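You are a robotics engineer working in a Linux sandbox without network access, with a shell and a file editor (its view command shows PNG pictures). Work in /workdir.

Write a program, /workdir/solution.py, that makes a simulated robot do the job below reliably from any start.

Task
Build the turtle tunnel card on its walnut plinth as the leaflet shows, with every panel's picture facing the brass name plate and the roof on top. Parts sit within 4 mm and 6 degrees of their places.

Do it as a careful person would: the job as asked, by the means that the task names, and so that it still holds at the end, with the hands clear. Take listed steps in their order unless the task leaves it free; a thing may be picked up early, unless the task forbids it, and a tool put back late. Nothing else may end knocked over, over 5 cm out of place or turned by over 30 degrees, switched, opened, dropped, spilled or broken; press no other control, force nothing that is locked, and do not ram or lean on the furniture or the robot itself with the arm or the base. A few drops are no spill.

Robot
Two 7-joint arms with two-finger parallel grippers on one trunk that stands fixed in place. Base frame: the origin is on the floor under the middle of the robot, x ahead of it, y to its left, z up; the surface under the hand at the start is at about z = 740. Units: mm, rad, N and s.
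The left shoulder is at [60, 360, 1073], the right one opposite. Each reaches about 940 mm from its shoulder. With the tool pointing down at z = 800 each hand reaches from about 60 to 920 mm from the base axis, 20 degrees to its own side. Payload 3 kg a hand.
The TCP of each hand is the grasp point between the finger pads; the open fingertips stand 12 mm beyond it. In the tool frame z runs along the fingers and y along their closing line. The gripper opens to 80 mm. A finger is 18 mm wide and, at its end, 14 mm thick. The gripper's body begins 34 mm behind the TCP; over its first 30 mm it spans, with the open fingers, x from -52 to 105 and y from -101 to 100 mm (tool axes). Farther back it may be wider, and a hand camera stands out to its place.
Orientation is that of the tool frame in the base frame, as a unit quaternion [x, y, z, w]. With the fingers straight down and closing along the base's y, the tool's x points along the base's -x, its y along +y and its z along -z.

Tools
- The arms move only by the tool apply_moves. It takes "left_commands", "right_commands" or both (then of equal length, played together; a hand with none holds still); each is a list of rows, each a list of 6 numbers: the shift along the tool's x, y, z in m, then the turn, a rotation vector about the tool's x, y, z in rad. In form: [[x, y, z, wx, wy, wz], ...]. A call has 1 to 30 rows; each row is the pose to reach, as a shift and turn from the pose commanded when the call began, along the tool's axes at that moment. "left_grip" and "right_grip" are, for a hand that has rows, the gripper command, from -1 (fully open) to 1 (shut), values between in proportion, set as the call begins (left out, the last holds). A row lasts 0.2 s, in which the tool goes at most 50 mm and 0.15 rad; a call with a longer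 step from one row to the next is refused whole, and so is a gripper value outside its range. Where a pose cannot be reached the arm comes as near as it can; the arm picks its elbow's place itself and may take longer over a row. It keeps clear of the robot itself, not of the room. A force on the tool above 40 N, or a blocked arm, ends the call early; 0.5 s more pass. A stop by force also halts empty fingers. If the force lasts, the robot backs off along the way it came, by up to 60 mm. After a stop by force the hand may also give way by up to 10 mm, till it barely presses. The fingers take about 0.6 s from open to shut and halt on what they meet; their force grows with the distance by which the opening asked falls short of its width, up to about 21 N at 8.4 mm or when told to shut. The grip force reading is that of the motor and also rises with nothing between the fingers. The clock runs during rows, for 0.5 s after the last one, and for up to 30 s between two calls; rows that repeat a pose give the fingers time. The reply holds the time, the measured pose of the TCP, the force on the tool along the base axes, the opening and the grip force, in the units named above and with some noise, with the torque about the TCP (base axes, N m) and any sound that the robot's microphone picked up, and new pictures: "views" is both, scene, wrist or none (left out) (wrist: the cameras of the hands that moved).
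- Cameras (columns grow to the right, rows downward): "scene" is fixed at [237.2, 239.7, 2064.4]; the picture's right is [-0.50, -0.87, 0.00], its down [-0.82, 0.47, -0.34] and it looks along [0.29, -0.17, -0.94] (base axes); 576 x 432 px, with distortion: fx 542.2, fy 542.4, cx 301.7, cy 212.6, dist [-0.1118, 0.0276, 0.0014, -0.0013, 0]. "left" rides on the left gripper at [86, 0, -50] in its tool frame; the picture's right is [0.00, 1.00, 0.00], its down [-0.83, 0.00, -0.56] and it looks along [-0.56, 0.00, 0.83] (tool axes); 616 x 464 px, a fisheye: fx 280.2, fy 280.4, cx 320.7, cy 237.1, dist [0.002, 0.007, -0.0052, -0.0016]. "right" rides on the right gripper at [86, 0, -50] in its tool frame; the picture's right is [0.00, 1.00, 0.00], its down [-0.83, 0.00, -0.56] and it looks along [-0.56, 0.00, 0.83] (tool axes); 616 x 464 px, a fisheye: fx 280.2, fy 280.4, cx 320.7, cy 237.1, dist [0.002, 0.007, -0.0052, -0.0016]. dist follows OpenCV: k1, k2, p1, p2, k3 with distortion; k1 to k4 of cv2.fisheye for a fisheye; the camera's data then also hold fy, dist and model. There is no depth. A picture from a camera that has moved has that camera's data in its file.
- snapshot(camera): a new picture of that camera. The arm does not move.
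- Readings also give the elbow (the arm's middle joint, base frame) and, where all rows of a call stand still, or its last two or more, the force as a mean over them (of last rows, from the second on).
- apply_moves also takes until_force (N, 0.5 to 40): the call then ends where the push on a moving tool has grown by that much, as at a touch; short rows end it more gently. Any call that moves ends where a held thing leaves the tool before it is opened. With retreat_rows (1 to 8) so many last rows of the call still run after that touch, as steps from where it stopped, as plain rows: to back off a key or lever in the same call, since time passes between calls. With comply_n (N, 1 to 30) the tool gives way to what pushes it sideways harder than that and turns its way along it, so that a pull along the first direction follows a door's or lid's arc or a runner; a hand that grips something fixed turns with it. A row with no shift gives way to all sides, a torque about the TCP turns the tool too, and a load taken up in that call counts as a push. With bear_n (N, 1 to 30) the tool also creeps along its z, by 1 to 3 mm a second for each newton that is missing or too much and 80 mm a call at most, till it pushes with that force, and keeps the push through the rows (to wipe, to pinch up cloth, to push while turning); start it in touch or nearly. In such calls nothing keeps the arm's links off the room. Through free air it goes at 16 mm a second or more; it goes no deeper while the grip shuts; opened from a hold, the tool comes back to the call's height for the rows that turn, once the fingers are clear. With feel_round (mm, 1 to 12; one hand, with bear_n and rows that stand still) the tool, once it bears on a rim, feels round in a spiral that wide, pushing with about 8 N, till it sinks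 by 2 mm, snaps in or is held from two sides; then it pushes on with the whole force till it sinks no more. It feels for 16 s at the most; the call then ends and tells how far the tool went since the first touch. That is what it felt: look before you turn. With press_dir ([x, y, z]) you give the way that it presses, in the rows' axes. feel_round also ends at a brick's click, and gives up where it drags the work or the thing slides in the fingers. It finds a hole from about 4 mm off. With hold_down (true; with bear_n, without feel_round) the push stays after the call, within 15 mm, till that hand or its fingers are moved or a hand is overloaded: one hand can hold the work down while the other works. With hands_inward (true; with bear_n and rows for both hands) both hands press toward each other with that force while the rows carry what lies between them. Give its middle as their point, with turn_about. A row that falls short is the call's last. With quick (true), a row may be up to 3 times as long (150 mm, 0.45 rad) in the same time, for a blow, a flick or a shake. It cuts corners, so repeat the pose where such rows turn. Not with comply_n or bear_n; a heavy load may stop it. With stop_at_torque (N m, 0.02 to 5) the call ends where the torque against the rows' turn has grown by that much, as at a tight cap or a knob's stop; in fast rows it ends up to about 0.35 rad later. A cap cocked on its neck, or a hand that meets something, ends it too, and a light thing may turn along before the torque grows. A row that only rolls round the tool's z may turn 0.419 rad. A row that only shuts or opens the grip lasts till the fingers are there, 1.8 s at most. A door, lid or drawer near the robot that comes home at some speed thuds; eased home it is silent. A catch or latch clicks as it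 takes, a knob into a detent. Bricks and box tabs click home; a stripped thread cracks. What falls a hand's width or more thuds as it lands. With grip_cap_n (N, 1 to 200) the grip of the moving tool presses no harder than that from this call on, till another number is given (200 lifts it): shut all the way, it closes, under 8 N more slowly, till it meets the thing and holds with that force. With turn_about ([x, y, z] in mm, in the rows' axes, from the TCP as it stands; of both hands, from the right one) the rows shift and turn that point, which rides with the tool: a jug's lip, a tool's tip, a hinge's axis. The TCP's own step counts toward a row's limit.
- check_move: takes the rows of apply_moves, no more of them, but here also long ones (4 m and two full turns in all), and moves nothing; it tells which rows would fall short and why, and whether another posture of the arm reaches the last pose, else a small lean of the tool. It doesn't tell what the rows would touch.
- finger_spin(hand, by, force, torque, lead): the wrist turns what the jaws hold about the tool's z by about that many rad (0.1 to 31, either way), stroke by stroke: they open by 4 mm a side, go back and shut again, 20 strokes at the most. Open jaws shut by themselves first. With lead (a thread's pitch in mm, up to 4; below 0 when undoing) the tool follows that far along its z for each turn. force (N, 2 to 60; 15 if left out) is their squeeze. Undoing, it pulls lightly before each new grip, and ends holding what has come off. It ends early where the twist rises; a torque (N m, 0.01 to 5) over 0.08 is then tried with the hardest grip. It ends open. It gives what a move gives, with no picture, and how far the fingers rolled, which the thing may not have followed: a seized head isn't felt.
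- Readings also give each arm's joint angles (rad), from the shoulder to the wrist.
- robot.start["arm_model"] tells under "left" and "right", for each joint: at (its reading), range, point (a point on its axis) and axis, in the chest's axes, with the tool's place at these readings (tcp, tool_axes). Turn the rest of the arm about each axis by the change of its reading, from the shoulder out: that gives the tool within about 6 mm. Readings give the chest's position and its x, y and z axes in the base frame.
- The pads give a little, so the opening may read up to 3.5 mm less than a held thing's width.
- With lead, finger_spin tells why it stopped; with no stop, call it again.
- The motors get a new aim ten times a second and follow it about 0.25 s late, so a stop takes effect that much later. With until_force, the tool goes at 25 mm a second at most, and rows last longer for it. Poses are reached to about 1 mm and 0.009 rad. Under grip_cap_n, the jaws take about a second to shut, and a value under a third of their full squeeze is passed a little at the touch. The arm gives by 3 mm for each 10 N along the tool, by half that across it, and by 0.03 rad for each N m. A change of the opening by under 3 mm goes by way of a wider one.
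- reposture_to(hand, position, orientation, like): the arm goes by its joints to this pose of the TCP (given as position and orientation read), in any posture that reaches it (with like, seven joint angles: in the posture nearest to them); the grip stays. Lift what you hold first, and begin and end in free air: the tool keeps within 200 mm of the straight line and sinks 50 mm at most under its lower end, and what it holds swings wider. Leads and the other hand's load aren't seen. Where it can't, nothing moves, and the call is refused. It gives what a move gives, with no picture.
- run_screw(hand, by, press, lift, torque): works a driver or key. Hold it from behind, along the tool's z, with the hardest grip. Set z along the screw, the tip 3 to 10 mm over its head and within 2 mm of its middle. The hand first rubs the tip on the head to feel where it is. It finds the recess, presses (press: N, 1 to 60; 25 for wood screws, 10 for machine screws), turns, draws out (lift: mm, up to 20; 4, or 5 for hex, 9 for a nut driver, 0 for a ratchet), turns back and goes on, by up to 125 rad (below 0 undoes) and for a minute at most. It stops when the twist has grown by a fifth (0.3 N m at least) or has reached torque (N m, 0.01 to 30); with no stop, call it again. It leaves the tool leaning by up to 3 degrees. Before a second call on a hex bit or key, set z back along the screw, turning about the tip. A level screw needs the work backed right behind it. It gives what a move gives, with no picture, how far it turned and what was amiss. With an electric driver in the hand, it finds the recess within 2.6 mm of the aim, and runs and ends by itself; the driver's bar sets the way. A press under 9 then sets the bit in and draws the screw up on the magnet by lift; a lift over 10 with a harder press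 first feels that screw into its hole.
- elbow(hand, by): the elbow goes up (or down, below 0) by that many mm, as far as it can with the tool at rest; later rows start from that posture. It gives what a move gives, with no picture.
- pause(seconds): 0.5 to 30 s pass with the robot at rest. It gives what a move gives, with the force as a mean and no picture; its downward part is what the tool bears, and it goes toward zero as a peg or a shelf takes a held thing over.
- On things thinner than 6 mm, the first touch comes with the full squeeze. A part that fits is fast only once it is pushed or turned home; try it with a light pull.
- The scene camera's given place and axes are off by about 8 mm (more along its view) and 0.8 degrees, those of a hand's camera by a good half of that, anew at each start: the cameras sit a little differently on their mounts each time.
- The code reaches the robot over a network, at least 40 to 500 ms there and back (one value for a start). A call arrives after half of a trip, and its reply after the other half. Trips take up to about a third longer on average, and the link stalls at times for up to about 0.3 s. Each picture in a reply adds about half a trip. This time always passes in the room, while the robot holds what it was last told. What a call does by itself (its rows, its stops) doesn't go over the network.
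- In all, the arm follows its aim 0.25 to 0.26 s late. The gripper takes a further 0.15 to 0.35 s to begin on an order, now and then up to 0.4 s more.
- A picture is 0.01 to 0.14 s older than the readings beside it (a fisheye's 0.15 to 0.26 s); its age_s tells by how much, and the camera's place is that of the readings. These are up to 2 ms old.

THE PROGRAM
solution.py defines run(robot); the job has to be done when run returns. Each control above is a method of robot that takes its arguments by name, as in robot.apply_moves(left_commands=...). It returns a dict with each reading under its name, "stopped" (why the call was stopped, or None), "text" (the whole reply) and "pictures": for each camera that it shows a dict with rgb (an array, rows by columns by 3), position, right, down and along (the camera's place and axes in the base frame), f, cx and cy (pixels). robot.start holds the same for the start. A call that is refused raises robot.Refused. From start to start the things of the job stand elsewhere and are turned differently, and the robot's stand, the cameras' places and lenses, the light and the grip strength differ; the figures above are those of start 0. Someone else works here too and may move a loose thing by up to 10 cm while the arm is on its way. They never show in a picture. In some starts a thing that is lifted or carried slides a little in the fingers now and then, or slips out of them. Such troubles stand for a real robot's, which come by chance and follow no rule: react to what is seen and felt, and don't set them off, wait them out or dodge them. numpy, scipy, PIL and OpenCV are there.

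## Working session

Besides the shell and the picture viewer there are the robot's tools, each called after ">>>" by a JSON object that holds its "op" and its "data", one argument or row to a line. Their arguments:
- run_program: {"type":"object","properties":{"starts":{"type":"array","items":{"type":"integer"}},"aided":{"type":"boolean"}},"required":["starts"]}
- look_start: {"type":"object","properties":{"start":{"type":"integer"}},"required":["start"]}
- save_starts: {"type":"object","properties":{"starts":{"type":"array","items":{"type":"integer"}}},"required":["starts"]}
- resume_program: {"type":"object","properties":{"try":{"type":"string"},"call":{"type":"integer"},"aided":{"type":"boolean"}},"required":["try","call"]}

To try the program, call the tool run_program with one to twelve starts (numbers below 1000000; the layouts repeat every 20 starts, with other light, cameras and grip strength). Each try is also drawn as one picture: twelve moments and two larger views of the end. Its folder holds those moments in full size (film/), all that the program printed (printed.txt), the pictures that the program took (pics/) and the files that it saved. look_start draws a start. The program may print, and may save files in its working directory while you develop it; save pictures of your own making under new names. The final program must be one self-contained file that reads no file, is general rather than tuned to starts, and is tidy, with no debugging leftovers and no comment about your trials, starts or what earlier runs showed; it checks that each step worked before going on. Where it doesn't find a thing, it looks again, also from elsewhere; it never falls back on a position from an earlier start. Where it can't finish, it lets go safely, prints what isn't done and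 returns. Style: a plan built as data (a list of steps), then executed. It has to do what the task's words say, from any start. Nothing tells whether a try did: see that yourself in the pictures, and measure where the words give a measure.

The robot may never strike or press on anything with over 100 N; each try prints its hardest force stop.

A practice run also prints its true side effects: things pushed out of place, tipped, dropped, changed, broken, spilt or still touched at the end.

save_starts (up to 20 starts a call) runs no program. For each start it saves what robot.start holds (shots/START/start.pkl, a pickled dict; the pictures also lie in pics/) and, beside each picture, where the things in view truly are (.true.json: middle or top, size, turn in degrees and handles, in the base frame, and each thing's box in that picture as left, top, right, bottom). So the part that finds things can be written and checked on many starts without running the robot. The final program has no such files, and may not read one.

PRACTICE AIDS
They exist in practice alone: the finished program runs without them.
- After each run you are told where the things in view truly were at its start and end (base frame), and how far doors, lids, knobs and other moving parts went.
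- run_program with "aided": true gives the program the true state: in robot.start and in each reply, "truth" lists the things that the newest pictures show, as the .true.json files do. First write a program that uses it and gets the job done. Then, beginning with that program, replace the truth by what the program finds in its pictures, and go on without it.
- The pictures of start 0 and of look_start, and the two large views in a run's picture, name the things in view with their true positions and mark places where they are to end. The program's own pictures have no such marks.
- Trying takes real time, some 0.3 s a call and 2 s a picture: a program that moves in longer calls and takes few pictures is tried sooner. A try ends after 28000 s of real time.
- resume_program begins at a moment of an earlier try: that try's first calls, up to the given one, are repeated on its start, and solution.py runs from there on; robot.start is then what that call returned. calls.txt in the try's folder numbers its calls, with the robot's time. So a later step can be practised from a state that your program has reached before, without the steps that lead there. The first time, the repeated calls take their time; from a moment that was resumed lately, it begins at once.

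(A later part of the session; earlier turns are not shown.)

```bash
cd /workdir; cat src/h_builder.py
```

```text
# ------------------------------------------------------------------ building

TRIES = 8
OFFER_HEIGHT = 235.0
STAND_OFF = 70.0
IN_FINGERS = freedom(4, 0.05, 4, 0.05, 4, 0.05)
SLIDES = [shift(z=depth) @ turn("y", angle) for angle in (0, -7, 7, -14, 14) for depth in (0, 4, 8, 12)]
WIDE_SLIDES = np.array([shift(x, 0, z) @ turn("y", angle) @ turn("x", tip)
                        for x in span(24, 4) for z in span(12, 3) for angle in span(40, 4) for tip in span(18, 9)])
NUDGES = [(0, 0), (0, 0), (0, 0.9), (0, -0.9), (0.9, 0), (-0.9, 0), (0, 1.8), (0, -1.8)]
SCOOP_HEIGHTS, SCOOP_LEAN, OVERHANG = (25, 55, 17, 63, 10, 70, 4, 76, 40), 40.0, 19.0
FACE_SPOTS = [(0, y, z) for y in (0, 15, -15, 30, -30) for z in (40, 30, 50, 20, 60)]


@cache
def hand_shape(opening):
    shape = Shape()
    for low, high in [*GRIPPER_BODY, *finger_boxes(opening)]:
        shape.box(low, high)
    return shape


def hands_clash(giver_tool, taker_tool, opening, margin):
    """Tells whether a hand that holds a part and one with this opening come within margin of each other."""
    giver, taker, relative = hand_shape(30), hand_shape(opening), inverse(giver_tool) @ taker_tool
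    return (encloses(giver.boxes, transform(relative, taker.samples[:, :3]), margin)
            or encloses(taker.boxes, transform(inverse(relative), giver.samples[:, :3]), margin))


def lies_flat(panel):
    return abs(panel.pose[2, 0]) > 0.8


def edge_frame(panel, side, height):
    """A level frame on a side edge of a panel that lies flat, with y pointing away from the panel."""
    away = side * panel.pose[:3, 1] * (1, 1, 0)
    away /= np.linalg.norm(away)
    return pose_from(transform(panel.pose, (0, side * PANEL_WIDTH / 2, height)), [np.cross(away, AXES[2]), away, AXES[2]])


@dataclass
class Load:
    """A part in a hand."""
    hand: Hand
    part: Thing
    grip: Grip
    origin: np.ndarray          # where the part can be set down again
    hold: np.ndarray = None     # the part's pose in the tool frame

    def is_held(self):
        return self.hand.opening > 0.6

    def check(self):
        if not self.is_held():
            raise Trouble("the part has left the fingers")

    def tool_for(self, pose):
        return pose @ inverse(self.hold)

    def note_hold(self):
        """Takes the hold from the part's pose, as the pads make it: they centre it and turn it flat against them."""
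        hold = inverse(self.hand.tool) @ self.part.pose
        twist = np.arcsin(np.cross((hold @ self.grip.pose)[:3, 1], AXES[1]))
        hold = from_vector(np.r_[0, 0, 0, twist]) @ hold
        self.hold = shift(y=-(hold @ self.grip.pose)[1, 3]) @ hold

    def note_swing(self):
        """Tells whether a panel that was pinched across a bar has swung round flat between the pads."""
        if not self.hand.opening < 4 < self.grip.width:
            return False
        side = np.sign(transform(self.hold, self.part.shape.centre)[1])
        hold = turn("x", 90 * side) @ self.hold
        self.origin, self.hold = self.tool_for(self.origin) @ hold, hold
        self.grip = Grip(inverse(hold), 2, 12, way=tuple(-hold[2, :3]))
        return True


class Builder:
    """Carries out the plan, step by step."""

    def __init__(self, robot):
        self.arms = Arms(robot)
        self.bench = Bench(self.arms)
        self.load = None
        self.uses = Counter()       # of each bar

    # ---- choosing grips

    def has_room(self, hand, part, tool, *openings):
        bench = self.bench
        return (lowest(tool, GRIPPER_BODY) > level(-PLINTH_HEIGHT) and bench.is_clear(tool, GRIPPER_BODY, part)
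                and all(bench.is_clear(tool, finger_boxes(opening), part, -1) for opening in openings)
                and hand.can_reach(tool) and hand.can_reach(at_height(tool, level(LOOK_HEIGHT + 30))))

    def can_take(self, hand, part, grip, pose):
        """Fingers that straddle a bar need room only down to its far face: what lies under it may stop them."""
        openings = np.linspace(grip.width + grip.play, grip.width, 3)
        return (grip.tool(pose)[2, 2] < -0.6
                and all(self.bench.is_clear(grip.tool(pose, back), GRIPPER_BODY, part, 0) for back in (0, 35))
                and self.has_room(hand, part, grip.tool(pose, grip.spare), *openings))

    def can_place(self, hand, step, grip, symmetry):
        tool = self.bench.place_of(step) @ symmetry @ grip.pose
        return (-50 < hand.swing(tool) < 135 and self.bench.is_clear(tool, GRIPPER_BODY, self.bench.parts[step])
                and hand.can_reach(tool) and hand.can_reach(shift(z=step.kind.hover) @ tool))

    def top_grip(self, step, pose, hands, giver_tool=None, margin=3):
        """(hand, grip, symmetry) that serves both for the part at this pose and at its place, or None."""
        part = self.bench.parts[step]
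        for leeway, hand, grip, symmetry in product((118, 158), hands, step.kind.grips, step.kind.symmetries):
            tool = grip.tool(pose)
            if giver_tool is not None and (grip.slant or hands_clash(giver_tool, tool, grip.width + grip.play, margin)):
                continue
            if (abs(hand.swing(tool) - 68) < leeway and self.can_take(hand, part, grip, pose)
                    and hand.can_reach(grip.tool(pose, STAND_OFF)) and self.can_place(hand, step, grip, symmetry)):
                return hand, grip, symmetry
        return None

    def offer(self, step, giver, hold, bearing, margin):
        """A pose of the giver's tool, pointing inward, at which the other hand can take the part, or None."""
        inward, options = (turn("z", -giver.sign * bearing) @ turn("y", 5))[:3, 0], []
        for yaw, pitch, roll in product(range(0, 360, 20), span(18, 18), span(18, 18)):
            tool = turn("z", yaw) @ turn("y", pitch) @ turn("x", roll) @ inverse(hold)
            tool[:3, 3] = 560, self.bench.plinth.pose[1, 3] + giver.sign * 20, level(OFFER_HEIGHT)
            astray = np.degrees(np.arccos(np.clip(tool[:3, 2] @ inward, -1, 1)))
            if astray < 40 and tool[2, 2] < 0.1:
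                options.append((astray + np.hypot(pitch, roll), tool))
        for _, tool in sorted(options, key=lambda option: option[0]):
            if (giver.can_reach(tool) and giver.can_reach(tool @ shift(z=-STAND_OFF))
                    and self.top_grip(step, tool @ hold, [self.arms.other(giver)], tool, margin)):
                return tool
        return None

    def bar_grip(self, step, hands):
        """(hand, grip) that picks up a part that lies flat so that it can be handed over, or None."""
        part = self.bench.parts[step]
        ground = min(level(-PLINTH_HEIGHT), lowest(part.pose, part.shape.boxes))
        for hand, bar in product(hands, sorted(step.bars, key=lambda bar: self.uses[bar])):
            for grip in bar.grips(part.pose, ground):
                if (self.can_take(hand, part, grip, part.pose)
                        and self.offer(step, hand, inverse(grip.pose), 100, 9) is not None):
                    self.uses[bar] += 1
                    return hand, grip
        return None

    # ---- picking up

    def grasp(self, hand, part, grip, origin):
        """Brings the open fingers from 35 mm off to the part and shuts them on it. Tells whether they hold it."""
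        arms, start, goal = self.arms, hand.aim, grip.tool(part.pose)
        if not arms.feel(hand, goal, 6, 4) or gap(hand.tool, goal)[0] < grip.spare + 1:
            arms.grip(hand, 0)
            if 0.7 * grip.width - 0.8 < hand.opening < grip.width + 0.6 * grip.play:
                self.load = Load(hand, part, grip, origin)
                self.load.note_hold()
                return True
            arms.grip(hand, max(hand.opening + 3.6, grip.width + grip.play))
        arms.move(hand, [start], pace=8)
        return False

    def take(self, hand, part, grip):
        """Looks closely at the part and picks it up."""
        arms, bench, other = self.arms, self.bench, self.arms.other(hand)
        may_watch = grip.way == UP and bench.sideways(hand, part.centre) > 100
        if not (may_watch and bench.is_watching(other)):
            bench.park(other)
        views = [*part.views, bench.look_from(hand, part.centre, 35, 10, 200)]
        if may_watch:
            bench.watch(other)
        high = max(grip.tool(part.pose, 35)[2, 3], level(LOOK_HEIGHT))
        bench.go(hand, hand.within_reach(shift(-45, hand.sign * 25) @ at_height(grip.tool(part.pose, 35), high)))
        arms.grip(hand, grip.width + grip.play)
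        views.append(arms.look(hand))
        if settle(part, [part.pose], part.slack * (0.5, 0.5, 1, 1, 0.5, 0.5), views, bench.things, NARROW) < SURE:
            raise Trouble("the part is not where it was")
        over = grip.tool(part.pose, 35)
        arms.move(hand, [at_height(over, high), over])
        if not self.grasp(hand, part, grip, part.pose):
            raise Trouble("the fingers did not get hold of the part")
        arms.move(hand, [grip.tool(part.pose, 25)], pace=8)

    def drag_out(self, step, hand):
        """Draws a panel away from the card with the shut fingers bearing on it. One that leans is tipped over."""
        arms, bench, panel = self.arms, self.bench, self.bench.parts[step]
        distance = (BOARD_LENGTH - PANEL_WIDTH) / 2 + OVERHANG - bench.sideways(hand, panel.centre)
        away = shift(*hand.sign * np.clip(distance, 10, 60 if step.bars else 130) * bench.plinth.pose[:3, 1])
        spots = transform(panel.pose, [bar.frame[:3, 3] for bar in step.bars] or FACE_SPOTS)
        if not lies_flat(panel):
            spots = sorted(transform(panel.pose, panel.shape.samples[::6, :3]), key=lambda spot: -spot[2])[:12]
        for lean, spot, swing in product((0, 10, -10), spots, range(0, 360, 15)):
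            tool = shift(*spot) @ turn("z", swing) @ turn("y", lean) @ DOWN @ shift(z=-14)
            if all(self.has_room(hand, panel, between(tool, away @ tool, share), 0) for share in (0, 0.3, 0.6, 1)):
                break
        else:
            raise Trouble("no finger gets at the part")
        bench.go(hand, at_height(tool, level(LOOK_HEIGHT)))
        arms.move(hand, [shift(z=15) @ tool], opening=0)
        arms.feel(hand, shift(z=-14 if lies_flat(panel) else -5) @ tool, 3, 2)
        if lies_flat(panel):
            arms.play(hand, [hand.aim] * 2 + trace(hand.aim, [away @ hand.aim], 5), bear_n=5)
        else:
            arms.feel(hand, shift(z=-1) @ away @ hand.aim, 8, 5)
        arms.move(hand, [at_height(hand.aim, level(LOOK_HEIGHT))], pace=15)
        arms.grip(hand, 80)

    def scoop(self, hand, panel, side, height, half):
        """Gets a pad under a side edge, swings the panel up on it, and pinches it. Tells whether there was room."""
        def tool(away, up, opening=80):
            """The tool with the lower pad's tip at this place."""
            return frame @ shift(0, away, up) @ turn("x", -SCOOP_LEAN) @ shift(0, -opening / 2, 12) @ pointing

        arms, frame, grip = self.arms, edge_frame(panel, side, height), edge_grip(side, height, half)
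        frame = frame @ turn("y", np.degrees(np.arctan(-panel.pose[2, 2] / (frame[:3, 0] @ panel.pose[:3, 2]))))
        pointing = DOWN @ turn("z", 180 * (frame[:3, 0] @ grip.tool(panel.pose)[:3, 0] > 0))
        angles = np.radians([0, 3, 9, 17, 26, 35, 42, 46, 46])
        ups = PANEL_WIDTH * np.sin(angles)
        # Running ahead of the arc keeps the pad pressed against the edge.
        aways = -8 - PANEL_WIDTH * (1 - np.cos(angles)) - np.minimum(0.4 * ups, 4 + 0.1 * ups)
        if not all(self.has_room(hand, panel, tool(away, up - 4), 80) for away, up in [(6, 0), *zip(aways, ups)]):
            return False
        arms.grip(hand, 80)
        self.bench.go(hand, tool(6, 15))
        arms.feel(hand, tool(6, -12), 3, 2)
        frame = shift(*(hand.aim - tool(6, -0.3))[:3, 3]) @ frame
        arms.play(hand, [tool(0, 0)] + [tool(away, up) for away, up in zip(aways, ups)])
        for opening in (80, 60, 40, 20, 8, 0, 0):
            arms.play(hand, [tool(aways[-1] - 4, ups[-1] - 4.5, opening)] * 3, opening)
        if not 0.6 < hand.opening < 4:
            raise Trouble("the fingers did not get hold of the part")
        self.load = Load(hand, panel, grip, hand.tool @ inverse(grip.pose), inverse(grip.pose))
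        return True

    def take_by_edge(self, step, hand):
        """Picks up a panel that lies flat, if its outer edge overhangs the board. Tells whether it did."""
        bench, panel = self.bench, self.bench.parts[step]
        outward = hand.sign * bench.plinth.pose[:3, 1] @ panel.pose[:3, 1]
        if abs(outward) < 0.6 or not lies_flat(panel):
            return False
        for half, height in product((0, 180), SCOOP_HEIGHTS):
            overhang = bench.sideways(hand, edge_frame(panel, np.sign(outward), height)[:3, 3]) - BOARD_LENGTH / 2
            if overhang > OVERHANG - 6 and self.scoop(hand, panel, np.sign(outward), height, half):
                return True
        return False

    def present(self, step, bearing):
        """Holds the load up and sees how it sits. Returns a grip for the other hand, or None."""
        arms, bench, load = self.arms, self.bench, self.load
        giver, taker, part = load.hand, arms.other(load.hand), load.part
        bench.park(taker)
        arms.move(giver, [at_height(giver.aim, level(OFFER_HEIGHT))])
        load.check()
        load.note_swing()
        pose = self.offer(step, giver, load.hold, bearing, 5)
        if pose is None:
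            return None
        arms.travel(giver, pose)
        part.pose = giver.tool @ load.hold
        views = [bench.look_from(taker, part.centre, swing, 25, 260) for swing in (10, 45, 85)] + [arms.look(giver)]
        load.check()
        if load.note_swing():
            return None
        guesses = [part.pose] + likeliest(part, views, giver.tool @ WIDE_SLIDES @ load.hold, 4)
        if settle(part, guesses, ANYHOW, views, bench.things) < LIKELY:
            return None
        bench.orient(step, views)
        load.hold = inverse(giver.tool) @ part.pose
        return self.top_grip(step, part.pose, [taker], giver.tool)

    def hand_over(self, step):
        """Passes the load to the other hand, which takes it by the top. Returns the symmetry to place it with."""
        arms, bench, given = self.arms, self.bench, self.load
        giver, part = given.hand, given.part
        for bearing in (100, 75, 125, 100):
            choice = self.present(step, bearing)
            if choice is None:
                continue
            taker, grip, symmetry = choice
            bench.go(taker, grip.tool(part.pose, STAND_OFF))
            arms.move(taker, [grip.tool(part.pose, 35)], opening=grip.width + grip.play)
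            if self.grasp(taker, part, grip, part.home):
                arms.grip(giver, given.grip.width + given.grip.play)
                arms.move(giver, [giver.aim @ shift(z=-STAND_OFF)], pace=10)
                bench.park(giver)
                bench.go(taker, self.load.tool_for(bench.place_of(step) @ shift(z=130) @ symmetry))
                return symmetry
            arms.move(taker, [grip.tool(part.pose, STAND_OFF)])
        raise Trouble("the other hand cannot take the part over")

    def pick_up(self, step):
        """Gets the part into a hand that holds it by the top. Returns the symmetry to place it with."""
        bench, part = self.bench, self.bench.parts[step]
        for _ in range(TRIES):
            hands = bench.nearest_hands(part.centre)
            choice = self.top_grip(step, part.pose, hands)
            if choice is not None:
                hand, grip, symmetry = choice
                self.take(hand, part, grip)
                part.home = part.pose
                return symmetry
            choice = self.bar_grip(step, hands)
            if choice is not None:
                self.take(choice[0], part, choice[1])
                return self.hand_over(step)
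            if step.kind is not PANEL:
                break
            bench.park(hands[1])
            if self.take_by_edge(step, hands[0]):
                return self.hand_over(step)
            self.drag_out(step, hands[0])
            bench.look_around(step)
        raise Trouble("no grip gets at the part")

    # ---- putting down

    def carry(self, pose):
        """Lifts the load clear of all things and brings it to this pose."""
        hand, end = self.load.hand, self.load.tool_for(pose)
        high = max(end[2, 3], hand.aim[2, 3], level(LOOK_HEIGHT))
        self.arms.move(hand, [at_height(hand.aim, high), at_height(end, high), end])

    def measure_load(self):
        """Sees how the part sits in the fingers, in which it may have slid, and where the card is."""
        load = self.load
        load.check()
        axes = np.abs(load.hold[:3, :3].T)
        loose = np.r_[axes @ IN_FINGERS[:3], axes @ IN_FINGERS[3:]]
        guesses = [load.hand.tool @ slide @ load.hold for slide in SLIDES]
        if not self.bench.measure(load.part, guesses, loose, self.arms.look_both()):
            raise Trouble("the part or the card is not as it should be")
        load.note_hold()

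    def insert(self, step, symmetry):
        """Lowers the load into its place, lifting it and aiming anew whenever it catches."""
        def tool_over(height, nudge=(0, 0)):
            return self.load.tool_for(self.bench.place_of(step) @ shift(*nudge, height) @ symmetry)

        arms, hand, entry = self.arms, self.load.hand, step.kind.entry
        self.carry(self.bench.place_of(step) @ shift(z=step.kind.hover) @ symmetry)
        self.bench.watch(arms.other(hand))
        self.measure_load()
        for nudge in NUDGES:
            arms.move(hand, [tool_over(entry + 6)], pace=10)
            self.measure_load()
            arms.move(hand, [tool_over(entry + 2.5, nudge)])
            stages = ((entry - 5, nudge), 5, 1), ((min(entry - 6, 6),), 6, 4), ((-2,), 4, 1.5)
            for goal, force, pace in stages:
                if arms.feel(hand, tool_over(*goal), force, pace):
                    break
            self.load.check()
            if hand.tool[2, 3] - tool_over(0)[2, 3] < 2.5:
                return
        raise Trouble("the part does not go in")

    def release(self):
        """Opens the fingers just enough, draws them straight up, and steps back to see the part."""
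        hand, width = self.load.hand, self.load.hand.opening
        self.load = None
        self.arms.grip(hand, width + 3.6)
        self.arms.move(hand, [shift(z=30) @ hand.aim], pace=8)
        above = at_height(hand.aim, max(hand.aim[2, 3], level(LOOK_HEIGHT + 20)))
        self.arms.move(hand, [above, shift(x=-40) @ above], opening=max(40, width + 10))

    def put_back(self):
        """Sets the load down where it came from."""
        load, arms = self.load, self.arms
        self.bench.park(arms.other(load.hand))
        down, high = shift(z=-1) @ load.tool_for(load.origin), level(LOOK_HEIGHT + 70)
        over = load.tool_for(load.origin @ shift(*np.multiply(20, load.grip.way)))
        arms.move(load.hand, [at_height(load.hand.aim, high)], pace=8)
        arms.travel(load.hand, at_height(over, high))
        if not arms.feel(load.hand, over, 4, 5):
            arms.feel(load.hand, down, 4, 2)

    def free_hands(self):
        """Leaves both hands empty, open and away from the work."""
        load = self.load
        if load is not None:
            try:
                if load.is_held():
                    self.put_back()
            except Trouble as trouble:
                print(f"While putting a part back: {trouble}.")
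            load.part.pose = load.hand.tool @ load.hold
            self.release()
        self.bench.park_both()
        for hand in self.arms.hands:
            self.arms.grip(hand, 80)

    # ---- the plan

    def join(self, step):
        self.insert(step, self.pick_up(step))
        self.release()
        if not self.bench.shows_in_place(step, self.arms.look_both()):
            raise Trouble("the part does not show in its place")

    def carry_out(self, step):
        bench = self.bench
        for attempt in range(TRIES):
            try:
                if attempt or bench.parts[step].pose is None:
                    bench.look_around(step)
                if not bench.is_in_place(step):
                    self.join(step)
                bench.built.append(step)
                return
            except Trouble as trouble:
                print(f"{step.name}: {trouble}.")
                self.free_hands()
        raise Trouble(f"the {step.name} could not be placed")

    def build(self, plan):
        self.bench.survey()
        for step in plan:
            self.carry_out(step)
        self.bench.park_both()


def run(robot):
    builder = Builder(robot)
    try:
        builder.build(PLAN)
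    except Trouble as trouble:
        missing = [step.name for step in PLAN if step not in builder.bench.built]
        print(f"Stopped, as {trouble}. Not in place: {', '.join(missing) or 'nothing'}.")
```

View /workdir/runs/071_start108/film.png

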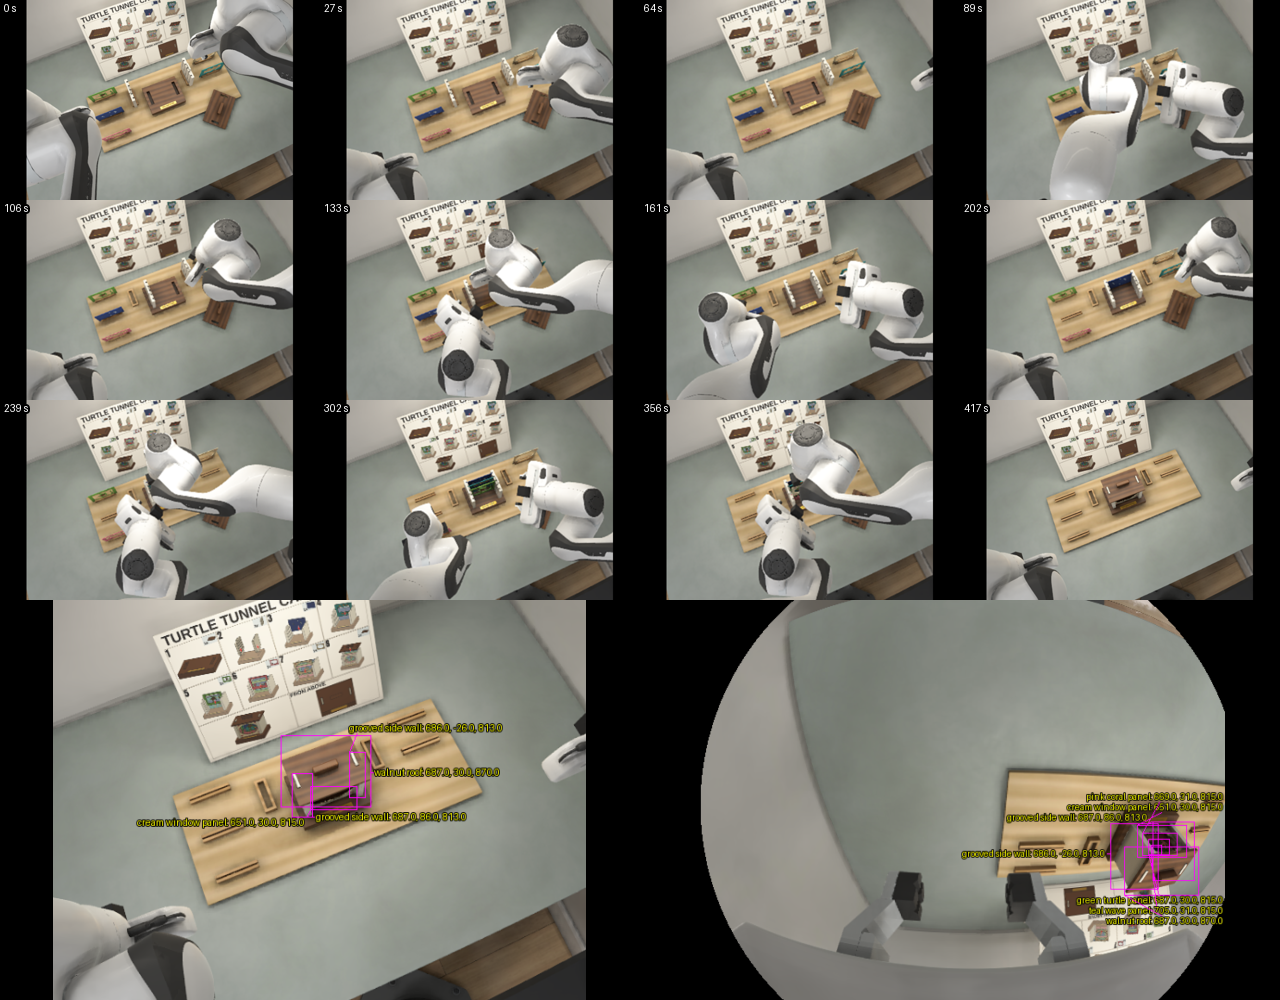

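```bash
cd /workdir; cat runs/071_start10*/printed.txt; rm -rf dev/src_v5; cp -r src dev/src_v5; cp solution.py dev/solution_v5.py; cat dev/inject.py; cat dev/g.sh dev/f.sh dev/ed.py; { cat src/*.py dev/rec.py dev/inject.py; echo "SEED=4; RANGE=(-0.55,0.5); WHICH=lambda r:['blue','teal','green','pink','cream','roof']"; } > solution.py; df -h /workdir | tail -1
```

```text
# ---- development: drop parts on purpose to practise recovery
_carry=Builder.carry; _done=set(); _rng=[None]; _which=[None]
def _drop_carry(s,pose):
    part=s.load.part; hand=s.load.hand
    if _rng[0] is None:
        _rng[0]=np.random.default_rng(int(abs(s.arms.robot.start['left_position'][0]*10))+SEED)
        _which[0]=WHICH(_rng[0])
    if part.name in _done or not any(w in part.name for w in _which[0]): return _carry(s,pose)
    _done.add(part.name)
    end=s.load.tool_for(pose); high=max(end[2,3],hand.aim[2,3],level(LOOK_HEIGHT))
    a,b=at_height(hand.aim,high),at_height(end,high); u=_rng[0].uniform(*RANGE)
    if u<0: s.arms.move(hand,[between(hand.aim,a,1+u)]); s.arms.grip(hand,hand.opening+6)
    else:
        d=min(u,45/gap(a,b)[0]); s.arms.move(hand,[a,between(a,b,u-d)]); s.arms.move(hand,[between(a,b,min(1,u+d))],opening=hand.opening+6)
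    s.arms.grip(hand,0); s.arms.look(hand)
    print(f'SAY drop {part.name[:5]} u={u:.2f} [{_R[0].n}]',_truth(part))
    raise Trouble('dropped on purpose')
Builder.carry=_drop_carry
_co=Builder.carry_out
def _go_on(s,step):
    try: _co(s,step)
    except Trouble:
        if step.kind is WALL: raise
        p=s.bench.parts[step]
        if p.pose is not None and p.centre[2]>880: p.pose=None
Builder.carry_out=_go_on
TRIES=4
g () { . /workdir/dev/f.sh; f $1 $2 $3 400 | grep -v "measure\|NOTE\|on purpose" | grep -v "settle.*moved \[[^]]*\]$" | sed 's/ STOP.*/ STOP/; s/ t=[0-9.]*//; s/ cpu=[0-9]*//; s/ moved \[[^]]*\]//; s/\[(\[.*//; s/ F \[[^]]*\]//' | cut -c1-130; }
f () 
{ 
    awk -v a=$2 -v b=$3 '{n=$0; if (match($0,/\[[0-9]+/)) k=substr($0,RSTART+1,RLENGTH-1)+0; if (k>=a && k<=b) print}' runs/$1/trace.txt | grep -v "settle card\|^[a-zA-Z].*: " | sed 's/  */ /g' | cut -c1-${4:-190}
}
import os; os.chdir('/workdir')
def sub(p,old,new,n=1):
    s=open(p).read(); assert s.count(old)>=1,(p,old); open(p,'w').write(s.replace(old,new) if n==0 else s.replace(old,new,n))
def cut(p,a,b,new):
    s=open(p).read(); i=s.index(a); j=s.index(b,i); open(p,'w').write(s[:i]+new+s[j:])
A,B,C,D,E,F,G,H=['src/'+x for x in sorted(os.listdir('src')) if x.endswith('.py')]
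/dev/vda        252G  3.2G   78G   4% /
```

>>> {"op": "run_program", "data": {
  "starts": [44,45,46],
  "aided": true
}}

```text
start 44: the program ran to its end; ended at 1112 s after 589 calls; force stops 0; side effects: none; picture: runs/072_start44/film.png
truly, at the start (base frame, mm): grooved side wall middle [672.0, 154.0, 805.0], turned -90.0 degrees; grooved side wall middle [672.0, -94.0, 805.0], turned 90.0 degrees; cream window panel middle [720.0, -202.0, 791.0], turned -90.0 degrees; pink coral panel middle [539.0, 262.0, 791.0], turned -90.0 degrees; green turtle panel middle [720.0, 262.0, 791.0], turned -90.0 degrees; teal wave panel middle [650.0, -202.0, 791.0], turned -90.0 degrees; blue bubble panel middle [630.0, 262.0, 791.0], turned -90.0 degrees; walnut roof middle [500.0, -156.0, 764.0], turned -75.0 degrees; walnut plinth middle [629.0, 30.0, 763.0], turned -90.0 degrees; tunnel card board middle [627.0, 30.0, 752.0], turned -90.0 degrees; tunnel card leaflet middle [892.0, 30.0, 873.0], turned -90.0 degrees
truly, at the end (base frame, mm): grooved side wall middle [638.0, 86.0, 813.0], turned -89.0 degrees; grooved side wall middle [640.0, -27.0, 813.0], turned 91.0 degrees; cream window panel middle [602.0, 28.0, 815.0], turned -89.0 degrees; pink coral panel middle [620.0, 29.0, 815.0], turned -89.0 degrees; green turtle panel middle [639.0, 30.0, 815.0], turned -89.0 degrees; teal wave panel middle [657.0, 30.0, 815.0], turned -89.0 degrees; walnut roof middle [640.0, 28.0, 870.0], turned -89.0 degrees
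SAY drop blue  u=-0.20 [112] [([632.0, 262.0, 791.0], -90.0, 0)]
SAY drop teal  u=0.10 [183] [([612.0, -184.0, 759.0], -90.0, 99)]
SAY drop green u=-0.43 [267] [([757.0, 261.0, 755.0], -96.0, 108)]
SAY drop pink  u=0.28 [359] [([517.0, 210.0, 757.0], -92.0, 110)]
SAY drop cream u=-0.31 [443] [([676.0, -201.0, 764.0], -91.0, 90)]
SAY drop roof u=-0.15 [534] [([489.0, -158.0, 763.0], -79.0, 8)]

start 45: the program ran to its end; ended at 1583 s after 745 calls; force stops 1, the hardest at 40 N; side effects: none; picture: runs/072_start45/film.png
truly, at the start (base frame, mm): grooved side wall middle [672.0, 154.0, 805.0], turned -90.0 degrees; grooved side wall middle [672.0, -94.0, 805.0], turned 90.0 degrees; cream window panel middle [720.0, -202.0, 791.0], turned -90.0 degrees; pink coral panel middle [539.0, 262.0, 791.0], turned -90.0 degrees; green turtle panel middle [720.0, 262.0, 791.0], turned -90.0 degrees; teal wave panel middle [650.0, -202.0, 791.0], turned -90.0 degrees; blue bubble panel middle [630.0, 262.0, 791.0], turned -90.0 degrees; walnut roof middle [475.0, -139.0, 761.0], turned 95.0 degrees; walnut plinth middle [629.0, 30.0, 763.0], turned -90.0 degrees; tunnel card board middle [627.0, 30.0, 752.0], turned -90.0 degrees; tunnel card leaflet middle [892.0, 30.0, 873.0], turned -90.0 degrees
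truly, at the end (base frame, mm): grooved side wall middle [637.0, 87.0, 813.0], turned -90.0 degrees; grooved side wall middle [637.0, -26.0, 813.0], turned 90.0 degrees; cream window panel middle [692.0, 61.0, 791.0], turned 87.0 degrees; pink coral panel middle [619.0, 32.0, 815.0], turned -90.0 degrees; green turtle panel middle [637.0, 32.0, 815.0], turned -90.0 degrees; teal wave panel middle [655.0, 31.0, 815.0], turned -90.0 degrees; walnut roof middle [637.0, 30.0, 870.0], turned 90.0 degrees
SAY drop blue  u=0.14 [107] [([590.0, 251.0, 758.0], -90.0, 99)]
SAY drop teal  u=-0.09 [237] [([649.0, -201.0, 791.0], -90.0, 6)]
[273] TROUBLE a move was stopped: stopped in row 12 (right hand): the held thing left the 
SAY drop green u=0.38 [359] [([660.0, 214.0, 765.0], -96.0, 90)]
SAY drop pink  u=0.28 [449] [([498.0, 262.0, 753.0], -90.0, 107)]
SAY drop cream u=0.37 [535] [([644.0, -104.0, 762.0], -97.0, 103)]
[571] TROUBLE a move was stopped: stopped (right hand): the held thing left the tool; the 
[625] TROUBLE the part is not to be seen
[665] TROUBLE the part is not to be seen
[669] TROUBLE the cream window panel could not be placed
SAY drop roof u=0.45 [685] [([512.0, -78.0, 764.0], 99.0, 0)]

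start 46: the program ran to its end; ended at 836 s after 532 calls; force stops 0; side effects: none; picture: runs/072_start46/film.png
truly, at the start (base frame, mm): grooved side wall middle [672.0, 154.0, 805.0], turned -90.0 degrees; grooved side wall middle [672.0, -94.0, 805.0], turned 90.0 degrees; cream window panel middle [720.0, -202.0, 791.0], turned -90.0 degrees; pink coral panel middle [539.0, 262.0, 791.0], turned -90.0 degrees; green turtle panel middle [720.0, 262.0, 791.0], turned -90.0 degrees; teal wave panel middle [650.0, -202.0, 791.0], turned -90.0 degrees; blue bubble panel middle [630.0, 262.0, 791.0], turned -90.0 degrees; walnut roof middle [514.0, -170.0, 764.0], turned -41.0 degrees; walnut plinth middle [629.0, 30.0, 763.0], turned -90.0 degrees; tunnel card board middle [627.0, 30.0, 752.0], turned -90.0 degrees; tunnel card leaflet middle [892.0, 30.0, 873.0], turned -90.0 degrees
truly, at the end (base frame, mm): grooved side wall middle [637.0, 87.0, 813.0], turned -90.0 degrees; grooved side wall middle [637.0, -26.0, 813.0], turned 90.0 degrees; cream window panel middle [602.0, 30.0, 815.0], turned -90.0 degrees; pink coral panel middle [620.0, 30.0, 815.0], turned -90.0 degrees; green turtle panel middle [638.0, 30.0, 815.0], turned -90.0 degrees; teal wave panel middle [655.0, 31.0, 815.0], turned -90.0 degrees; walnut roof middle [638.0, 30.0, 870.0], turned -90.0 degrees
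SAY drop blue  u=-0.34 [107] [([628.0, 262.0, 791.0], -90.0, 6)]
SAY drop teal  u=-0.30 [178] [([606.0, -202.0, 762.0], -90.0, 94)]
SAY drop green u=-0.15 [262] [([725.0, 259.0, 791.0], -90.0, 6)]
SAY drop pink  u=-0.16 [326] [([493.0, 262.0, 750.0], -89.0, 103)]
SAY drop cream u=-0.43 [413] [([725.0, -200.0, 791.0], -90.0, 6)]
SAY drop roof u=-0.49 [477] [([515.0, -169.0, 764.0], -41.0, 0)]
```

```bash
cd /workdir; cat src/*.py > solution.py; . dev/g.sh; g 072_start45 535 670; grep -n -i "force\b\|40 N\|above" runs/072_start45/trace.txt | grep -i "stop" | cut -c1-250 | head; grep -n -i "force" runs/072_start45/calls.txt | head -3 | cut -c1-200
```

```text
SAY drop cream u=0.37 [535] 
 [558] settle cream wind [ 45.94 -139.1 -2.9 -177.67 -76. 170.41] sup 1.00 col 0.83 c [ 644.52 -104.11 761.63] 
 [558] plausible True [123, 124, 126, 126]
 [558] orient cream [3.53 3.81 2.8 1.93] [0.62 0.44] turned [ 0. 0. -0.]
== cream window panel [558] right [ 0. -45. 40.5 0. -76. 0. ] 8
 [563] settle cream wind [ 46.16 -139.08 -3.27 -178.11 -76.24 170.87] sup 1.00 col 0.83 c [ 644.7 -104.09 761.42] 
 [565] right at [ 638.9 -148. 775.3] w 27.6 STOP
 [566] right at [ 637.9 -148.6 775.3] w 18.7 
 [598] settle cream wind [-31.83 5.29 -24.05 0.14 0.06 -3.78] sup 0.67 col 0.15 c [604.81 35.25 790.16] 
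 [598] settle cream wind [ 79.55 88.63 31.06 92.65 31.48 -88.34] sup 0.41 col 0.41 c [676.04 118.61 803.72] 
 [598] settle cream wind [ 38.28 109.02 13.38 80.05 27.7 -50.12] sup 0.36 col 0.35 c [646.58 111.42 793.74] 
 [598] settle cream wind [ 70.82 83.36 48.46 92.96 29.65 -88.67] sup 0.46 col 0.33 c [667.32 113.62 820.9 ] 
 [598] settle cream wind [ 56.33 8.74 81.35 1.11 -69.09 -0.69] sup 0.49 col 0.36 c [655.54 38.54 869.85] 
 [598] settle cream wind [ 53.35 8.89 90.7 43.27 -86.7 -41.37] sup 0.52 col 0.35 c [649.99 37.65 866.59] 
 [606] settle cream wind [-79.83 230. -27.88 -91.65 89.29 -1.67] sup 0.68 col 0.43 c [556.37 299.99 746.34] 
 [606] settle cream wind [-102.09 254.52 -24.48 -0.3 83.47 -0.41] sup 0.58 col 0.40 c [573.85 284.46 754.31] 
 [606] settle cream wind [ 0.46 254.14 -12.57 -36.3 89.38 -36.34] sup 0.67 col 0.29 c [676.65 284.3 762.04] 
 [606] settle cream wind [-98. 255.07 -11.42 -93.01 80.1 -92.94] sup 0.54 col 0.39 c [578.19 285.11 762.46] 
 [606] settle cream wind [ 21.85 142.61 115.13 172.9 64.63 145.77] sup 0.43 col 0.40 c [690.67 156.71 872.37] 
 [606] settle cream wind [ 9.61 76.54 96.24 110.66 86.09 -162.36] sup 0.40 col 0.41 c [648.08 146.59 869.51] 
 [615] settle cream wind [ 49.11 -5.25 -29.73 -9.38 3.31 -0.05] sup 0.74 col 0.25 c [688. 31.47 783.9 ] 
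 [615] settle cream wind [ -3. -193.69 -16.73 -39.12 86.34 -40.88] sup 0.55 col 0.33 c [ 673.87 -164.7 759.45] 
 [615] settle cream wind [ 9.86 -254.69 -28.55 -174.87 82.61 -175.4 ] sup 0.62 col 0.32 c [ 686.56 -224.88 740.51] 
 [615] settle cream wind [ -15.82 -114.42 57.62 91.89 10.58 90.59] sup 0.42 col 0.37 c [660.95 -84.1 830.52] 
 [615] settle cream wind [ -16.71 -137.5 102.89 176.73 80.14 172.45] sup 0.40 col 0.39 c [ 659.41 -110.27 870.25] 
 [615] settle cream wind [ -27.49 -147.06 109.2 173.95 79.59 175.15] sup 0.37 col 0.39 c [ 648.68 -116.05 876.21] 
 [625] settle cream wind [115.68 97.13 -20.85 0.21 1.42 0.03] sup 0.54 col 0.34 c [753.11 127.3 793.4 ] 
 [625] settle cream wind [-10.07 92.16 -8.34 -6.09 30.61 -62.25] sup 0.35 col 0.32 c [639.59 106.33 800.12] 
 [625] settle cream wind [ -57.83 -71.03 -4.09 -177.88 69.51 90.75] sup 0.34 col 0.41 c [577.98 -78.46 756.1 ] 
 [625] settle cream wind [ 65.72 83.59 45.51 89.86 28.71 -89.99] sup 0.43 col 0.39 c [662.19 113.68 819.83] 
 [625] settle cream wind [ -24.67 4.86 80.01 -119.7 88.01 -127.48] sup 0.39 col 0.41 c [651.54 29.56 853.54] 
 [625] settle cream wind [ 131.96 27.61 102.29 113.9 -82.35 -131.83] sup 0.41 col 0.41 c [730.52 70.29 874.38] 
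 [625] TROUBLE the part is not to be seen
 [646] settle cream wind [-80.83 309.79 -28.19 134.93 89.54 44.99] sup 0.67 col 0.44 c [556.21 300.15 745.82] 
 [646] settle cream wind [ -2.07 255.96 -15.3 -52.87 77.15 -53.9 ] sup 0.47 col 0.28 c [674.55 286.05 764.34] 
 [646] settle cream wind [ -6.24 254.34 -17.39 -166.67 89.61 -166.63] sup 0.65 col 0.34 c [670.75 284.69 756.61] 
 [646] settle cream wind [ 78.35 120.79 53.86 94.74 25.41 -84.58] sup 0.40 col 0.35 c [675.46 148.74 825.12] 
 [646] settle cream wind [ 6.79 68.94 89.72 -151.31 74.63 -64.67] sup 0.37 col 0.47 c [646.59 138.05 854.65] 
 [646] settle cream wind [ 9.84 76.49 97.71 134.46 85.62 -138.12] sup 0.41 col 0.40 c [648.5 146.7 869.8] 
 [655] settle cream wind [ 52.46 2.38 -25.32 0.01 -0.97 -0.12] sup 0.78 col 0.20 c [688.68 32.69 788.9 ] 
 [655] settle cream wind [ -1.17 -254.63 -11.38 96. 79.55 95.65] sup 0.51 col 0.35 c [ 675.65 -224.48 762.05] 
 [655] settle cream wind [ 13.81 -255.05 -29.44 -173.78 83.03 -173.98] sup 0.66 col 0.29 c [ 690.35 -224.91 739.93] 
 [655] settle cream wind [ -7.08 -109.92 52.6 90.27 13.18 89.99] sup 0.44 col 0.34 c [669.78 -79.66 826.62] 
 [655] settle cream wind [ 87.36 -81.44 80.13 -3.16 -66.61 53.67] sup 0.38 col 0.33 c [700.71 -79.38 870.2 ] 
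 [655] settle cream wind [ -15.62 -139.45 101.32 176.43 82.53 172.08] sup 0.36 col 0.41 c [ 660.77 -112.13 870.33] 
 [665] settle cream wind [116.16 99.3 -21.97 0.11 0.92 0.03] sup 0.51 col 0.36 c [753.74 129.5 792.28] 
 [665] settle cream wind [ 71.11 80.63 34.17 92.66 32.94 -88.7 ] sup 0.46 col 0.40 c [668.06 111.05 806.85] 
 [665] settle cream wind [ 45.6 107.92 17.61 77.9 25.85 -61.38] sup 0.35 col 0.36 c [649.94 116.29 799.39] 
 [665] settle cream wind [116.3 96.36 45.84 87.85 30.76 -92.7 ] sup 0.40 col 0.32 c [713.26 127.77 821.38] 
 [665] settle cream wind [-29.24 2.85 98.64 175.21 76.19 175.79] sup 0.55 col 0.37 c [646.5 33.66 863.34] 
 [665] settle cream wind [108.08 63. 107.28 159.25 -82.02 -86.29] sup 0.38 col 0.40 c [733.22 55.4 876.33] 
 [665] TROUBLE the part is not to be seen
 [669] TROUBLE the cream window panel could not be placed
== roof [669] right [ 0. 0. 20.5 180. 0. -90. ] 26
19:   [56 t=108.2] left at [637.5  86.4 845.5] F [-0.6 -0.8  0.1] w 11.9 STOP stopped in row 8 (left hand): the force on the tool changed by as much as was asked; the c
29:   [84 t=152.3] right at [636.9 -25.2 858.8] F [-0.7 -0.2 -0.1] w 11.4 STOP stopped in row 8 (right hand): the force on the tool changed by as much as was asked; the 
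47:   [136 t=249.0] left at [600.  250.9 775.1] F [0.2 0.8 0.5] w 0.0 STOP stopped in row 10 (left hand): the force on the tool changed by as much as was asked; the 
56:   [157 t=298.6] left at [600.6 295.5 775.2] F [ 0.1 -0.6  1. ] w 0.0 STOP stopped in row 11 (left hand): the force on the tool changed by as much as was asked; the 
75:   [219 t=422.5] right at [673.5  31.9 848.2] F [ 0.1 -0.1  0.2] w 1.8 STOP stopped in row 8 (right hand): the force on the tool changed by as much as was asked; the 
105:   [304 t=579.1] right at [ 610.9 -130.1  768.5] F [ 0.6 -0.5 -0.4] w 26.3 STOP stopped in row 8 (right hand): the force on the tool changed by as much as was asked; the 
163:   [481 t=904.8] left at [492.7 212.  752.4] F [0.2 0.2 0. ] w 18.9 STOP stopped in row 11 (left hand): the force on the tool passed its limit at 40 N (the reading
173:   [517 t=971.6] right at [619.5  29.9 849. ] F [-0.3 -0.1  0.3] w 1.6 STOP stopped in row 8 (right hand): the force on the tool changed by as much as was asked; the 
192:   [565 t=1062.1] right at [ 638.9 -148.   775.3] F [-0.3 -0.3  0.5] w 27.6 STOP stopped in row 8 (right hand): the force on the tool changed by as much as was asked; the 
275:   [729 t=1557.2] right at [638.3  31.3 892.9] F [-0.9 -0.5 -0.4] w 13.7 STOP stopped in row 5 (right hand): the force on the tool changed by as much as was asked; the 
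```

```bash
cd /workdir; cat dev/calls.py; cat dev/lab.py; cat dev/rec.py
```

```text
from lab import *
log=getlog(sys.argv[1])
for i in range(int(sys.argv[2]),int(sys.argv[3])+1):
    n,kw,r=log[i]
    if n=='snapshot': continue
    sd='left' if 'left_commands' in kw or kw.get('hand')=='left' else 'right'
    z=Rotation.from_quat(r[sd+'_orientation']).as_matrix()
    print(i,n[:5],sd[0],np.array(r[sd+'_position']).round(),'z',z[:,2].round(1),'x',z[:,0].round(1),'w',r[sd+'_gripper_width'],'j',np.array(r[sd+'_joint angles']).round(1),(r.get('stopped') or '')[:70])
from common import *
import os
_logs={}
def getlog(d):
    if d not in _logs: _logs.clear(); _logs[d]=readlog(d)
    return _logs[d]
class Lab:
    """the builder as it was at a call"""
    def __init__(s,d,c):
        s.log=log=getlog(d); p=f'/workdir/runs/{d}/start0.pkl'
        s.B=B=Builder(Fake(pickle.load(open(p,'rb'))[2] if os.path.exists(p) else log[0][2])); s.b=b=B.bench; s.c=c
        st=log[min(c+1,len(log)-1)][2]['_state']; b.plinth.name='plinth'
        for step,t in b.parts.items(): t.name=step.name; t.slack=step.kind.slack; t.home=st['homes'][t.name]
        for t in b.things: t.pose=st['things'][t.name]
        b.built[:]=[x for x in PLAN if x.name in st['done']] if 'done' in st else PLAN[:st['built']]
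        b.board.pose=pl=st.get('board',b.plinth.pose)
        b.fixtures[1:]=[Thing((WALL if w else PANEL).holder,(),p) for w,p in st['holders']] if 'holders' in st else [Thing(PLAN[k].kind.holder,(),pl@shift(x,y,z)) for k,x,y,z in ((0,35,124,-8),(0,35,-124,-8),(2,-4,232,-23),(2,86,232,-23),(2,-94,232,-23),(2,16,-232,-23),(2,85.5,-232,-23))]
        for h in b.fixtures: h.name='holder'
        for h,x in zip(b.hands,st['hands']): h.mount_error,h.camera_offset,h.aim=x; h.least_y=min(pl[1,3]-RIGHT_LIMIT,h.pivots[0,1]-20)
        s.read(c); s.shots=[i for i,e in enumerate(log) if e[0]=='snapshot']
    def read(s,c):
        while 'left_position' not in s.log[c][2]: c-=1
        for h in s.b.hands: h.read(s.log[c][2]); h.aim=h.tool
    def view(s,c):
        c=max(i for i in s.shots if i<=c); n,kw,r=s.log[c]; s.read(c); p=dict(r['pictures'][kw['camera']])
        if p['rgb'].ndim<3: p['rgb']=cv2.imdecode(p['rgb'],1)
        v=View(p,s.b.hands[kw['camera']=='right'],[(x.tool,[HAND_OUTLINE,*finger_boxes(x.opening)]) for x in s.b.hands]); v.call=c; v.truth=r.get('truth'); s.read(s.c); return v
    def views(s,n,c=None): return [s.view(i) for i in [i for i in s.shots if i<=(c or s.c)][-n:]]
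    def why(s,t,part,opening):
        b=s.b; one=lambda x:type('B',(),{'things':[x],'fixtures':[]})
        xs=[x for x in b.things+b.fixtures if x is not part and x.pose is not None]
        return [(k,x.name[:4]) for k,box in enumerate(GRIPPER_BODY) for x in xs if not Bench.is_clear(one(x),t,[box],part,3)]+[('f',x.name[:4]) for x in xs if not Bench.is_clear(one(x),t,finger_boxes(opening),part,-1)]
    def dry(s,step):
        B,b=s.B,s.b; B.uses=Counter()
        class Done(Exception): pass
        def go(hand,pose): raise Done('go',hand.side,pv(inverse(b.plinth.pose)@pose))
        def take(hand,part,grip): raise Done('take',hand.side,grip.width,grip.play,grip.slant,pv(grip.pose),'lean',np.degrees(np.arccos(-grip.tool(part.pose)[2,2])).round())
        b.go=go; b.park=lambda h:None; B.take=take; B.arms.grip=lambda *a:None
        try: B.pick_up(step)
        except Done as e: return e.args
        except Trouble as e: return ('FAIL',str(e))
if __name__=='__main__':      # lab.py RUN call[p]... : views with the model drawn
    d=sys.argv[1]; ims=[]
    for a in sys.argv[2:]:
        c=int(a.rstrip('p')); L=Lab(d,c); v=L.view(c); th=L.b.things
        im=np.ascontiguousarray(draw(v,[] if a.endswith('p') else th,th,s=1)); cv2.putText(im,str(v.call),(5,20),0,.7,(255,255,0),2); ims.append(im)
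    sheet(ims,min(3,len(ims)))


# ---- development recorder
import pickle as _pk, time as _tm, os as _os, warnings as _wn
_wn.simplefilter('ignore')
_B=[None]; _R=[None]; _BU=[None]
def _pv(T): return np.r_[T[:3,3],Rotation.from_matrix(T[:3,:3]).as_euler('xyz',degrees=True)]
def _nm(t): return getattr(t,'name','card')
def _rel(t):
    if t.pose is None: return None
    p=_B[0].plinth
    return _pv(t.pose if t is p or p.pose is None or _nm(t)=='card' else inverse(p.pose)@t.pose)
def _small(r):
    r=dict(r); r['pictures']={k:dict(p,rgb=cv2.imencode('.jpg',p['rgb'],[cv2.IMWRITE_JPEG_QUALITY,93,cv2.IMWRITE_JPEG_SAMPLING_FACTOR,cv2.IMWRITE_JPEG_SAMPLING_FACTOR_444])[1]) for k,p in r.get('pictures',{}).items()}; return r
class _Rec:
    def __init__(s,robot):
        s._r=robot; s.start=robot.start; s.Refused=robot.Refused; s._f=open('log.pkl','wb'); _pk.dump(('start',{},_small(robot.start)),s._f); s.last=robot.start; s.n=0; s.t=0
    def __getattr__(s,name):
        def call(**kw):
            try: r=getattr(s._r,name)(**kw)
            except s.Refused as e:
                print(f'   [{s.n}] TROUBLE refused',name,kw.get('hand'),str(e)[:200]); raise
            s.n+=1
            b=_B[0]
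            r['_state']=dict(things={t.name:t.pose for t in b.things},hands=[(h.mount_error,h.camera_offset,h.aim) for h in b.hands],built=len(b.built),done=[x.name for x in b.built],holders=[(h.shape is WALL.holder,h.pose) for h in b.fixtures[1:]],board=b.board.pose,homes={t.name:t.home for t in b.things}) if b else None
            _pk.dump((name,kw,_small(r)),s._f); s._f.flush(); s.last=r; s.t=r.get('t',s.t)
            sd='left' if 'left_commands' in kw or kw.get('hand')=='left' else 'right'
            if 'until_force' in kw or 'bear_n' in kw or (r.get('stopped')) or kw.get(sd+'_grip')==1:
                print(f'   [{s.n} t={s.t}] {sd} at',np.array(r[sd+'_position']),'F',np.array(r[sd+'_contact_force']),'w',r[sd+'_gripper_width'],'STOP '+r['stopped'][:90] if r.get('stopped') else '')
            for l in r.get('text','').split('\n'):
                if any(w in l for w in ('sound','heard','thud','click','out of reach','would meet')): print(f'   [{s.n}] NOTE:',l[:200])
            return r
        return call
def _truth(t):
    w=_nm(t).split()[-1 if 'wall' in _nm(t) else 0]
    return [(x['centre'],x['yaw'],x['tilt']) for x in _R[0].last.get('truth',[]) if w in x['name']]
_settle=settle
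def settle(thing,guesses,loose,views,things,*a,**k):
    b=_settle(thing,guesses,loose,views,things,*a,**k)
    print(f'   [{_R[0].n}] settle {_nm(thing)[:10]:10s}',_rel(thing),f'sup {b:.2f} col {colour_match(thing,views,things):.2f}','moved',np.array(gap(guesses[0],thing.pose)),*(('c',thing.centre,_truth(thing)) if loose[2]>=5 and loose[0]<=5 else ()))
    return b
_meas=Bench.measure; _sup=support; _sups=[]
def support(*a):
    v=_sup(*a); _sups.append(v); return v
def _m(s,part,guesses,loose,views):
    p0=guesses[0]; _sups.clear(); b=_meas(s,part,guesses,loose,views)
    best=max(zip(_sups[0::2],_sups[1::2]))
    print(f'   [{_R[0].n}] measure {part.name[:10]:10s}',_rel(part),f'sup {min(best):.2f}','moved',np.array(gap(p0,part.pose)),f'col {colour_match(part,views,s.things):.2f}','plinth',_pv(s.plinth.pose)[[0,1,5]]); return b
Bench.measure=_m
_orient=Bench.orient
def _o(s,step,views):
    part=s.parts[step]; oth=[t for t in s.things+s.fixtures if t is not part]; p0=part.pose
    hv=[heart_votes(part.pose,step.hearts,v,oth) for v in views] if step.hearts else []
    _orient(s,step,views)
    if step.marks is not None: print(f'   [{_R[0].n}] orient',step.name[:5],np.array(hv),resemblance(part,views,np.array([part.pose,part.pose@shift(z=80)@turn('x',180)]),step.marks),'turned',_pv(inverse(p0)@part.pose)[3:].round())
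Bench.orient=_o
_pl=Bench.is_plausible
def _p(s,part,views):
    v=_pl(s,part,views); print(f'   [{_R[0].n}] plausible',v,[len(x.edge_samples(part,s.things)) for x in views]); return v
Bench.is_plausible=_p
_binit=Bench.__init__
def _init(s,*a):
    _binit(s,*a); _B[0]=s; s.plinth.name='plinth'
    for st,p in s.parts.items(): p.name=st.name
Bench.__init__=_init
_take=Builder.take
def _t(s,hand,part,grip):
    print(f'== {part.name} [{_R[0].n} t={_R[0].t} cpu={_tm.process_time():.0f}]',hand.side,_pv(grip.pose),grip.play); return _take(s,hand,part,grip)
Builder.take=_t
_tinit=Trouble.__init__
def _ti(s,*a): print(f'   [{_R[0].n}] TROUBLE',*a); Exception.__init__(s,*a)
Trouble.__init__=_ti
_run=run
def run(robot):
    np.set_printoptions(suppress=True,linewidth=170,precision=2)
    _R[0]=_Rec(robot)
    import sys,io
    out=sys.stdout; f=open('trace.txt','w'); sys.stdout=f
    try: _run(_R[0])
    except Exception as e:
        import traceback; print(traceback.format_exc()); print('Stopped CRASH',repr(e)[:100])
    finally:
        sys.stdout=out; f.close()
        for l in open('trace.txt'):
            if ('TROUBLE' in l and 'on purpose' not in l) or l.startswith('Stopped') or l.startswith('SAY'): print(l.strip()[:170 if l.startswith('SAY') else 90])
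```

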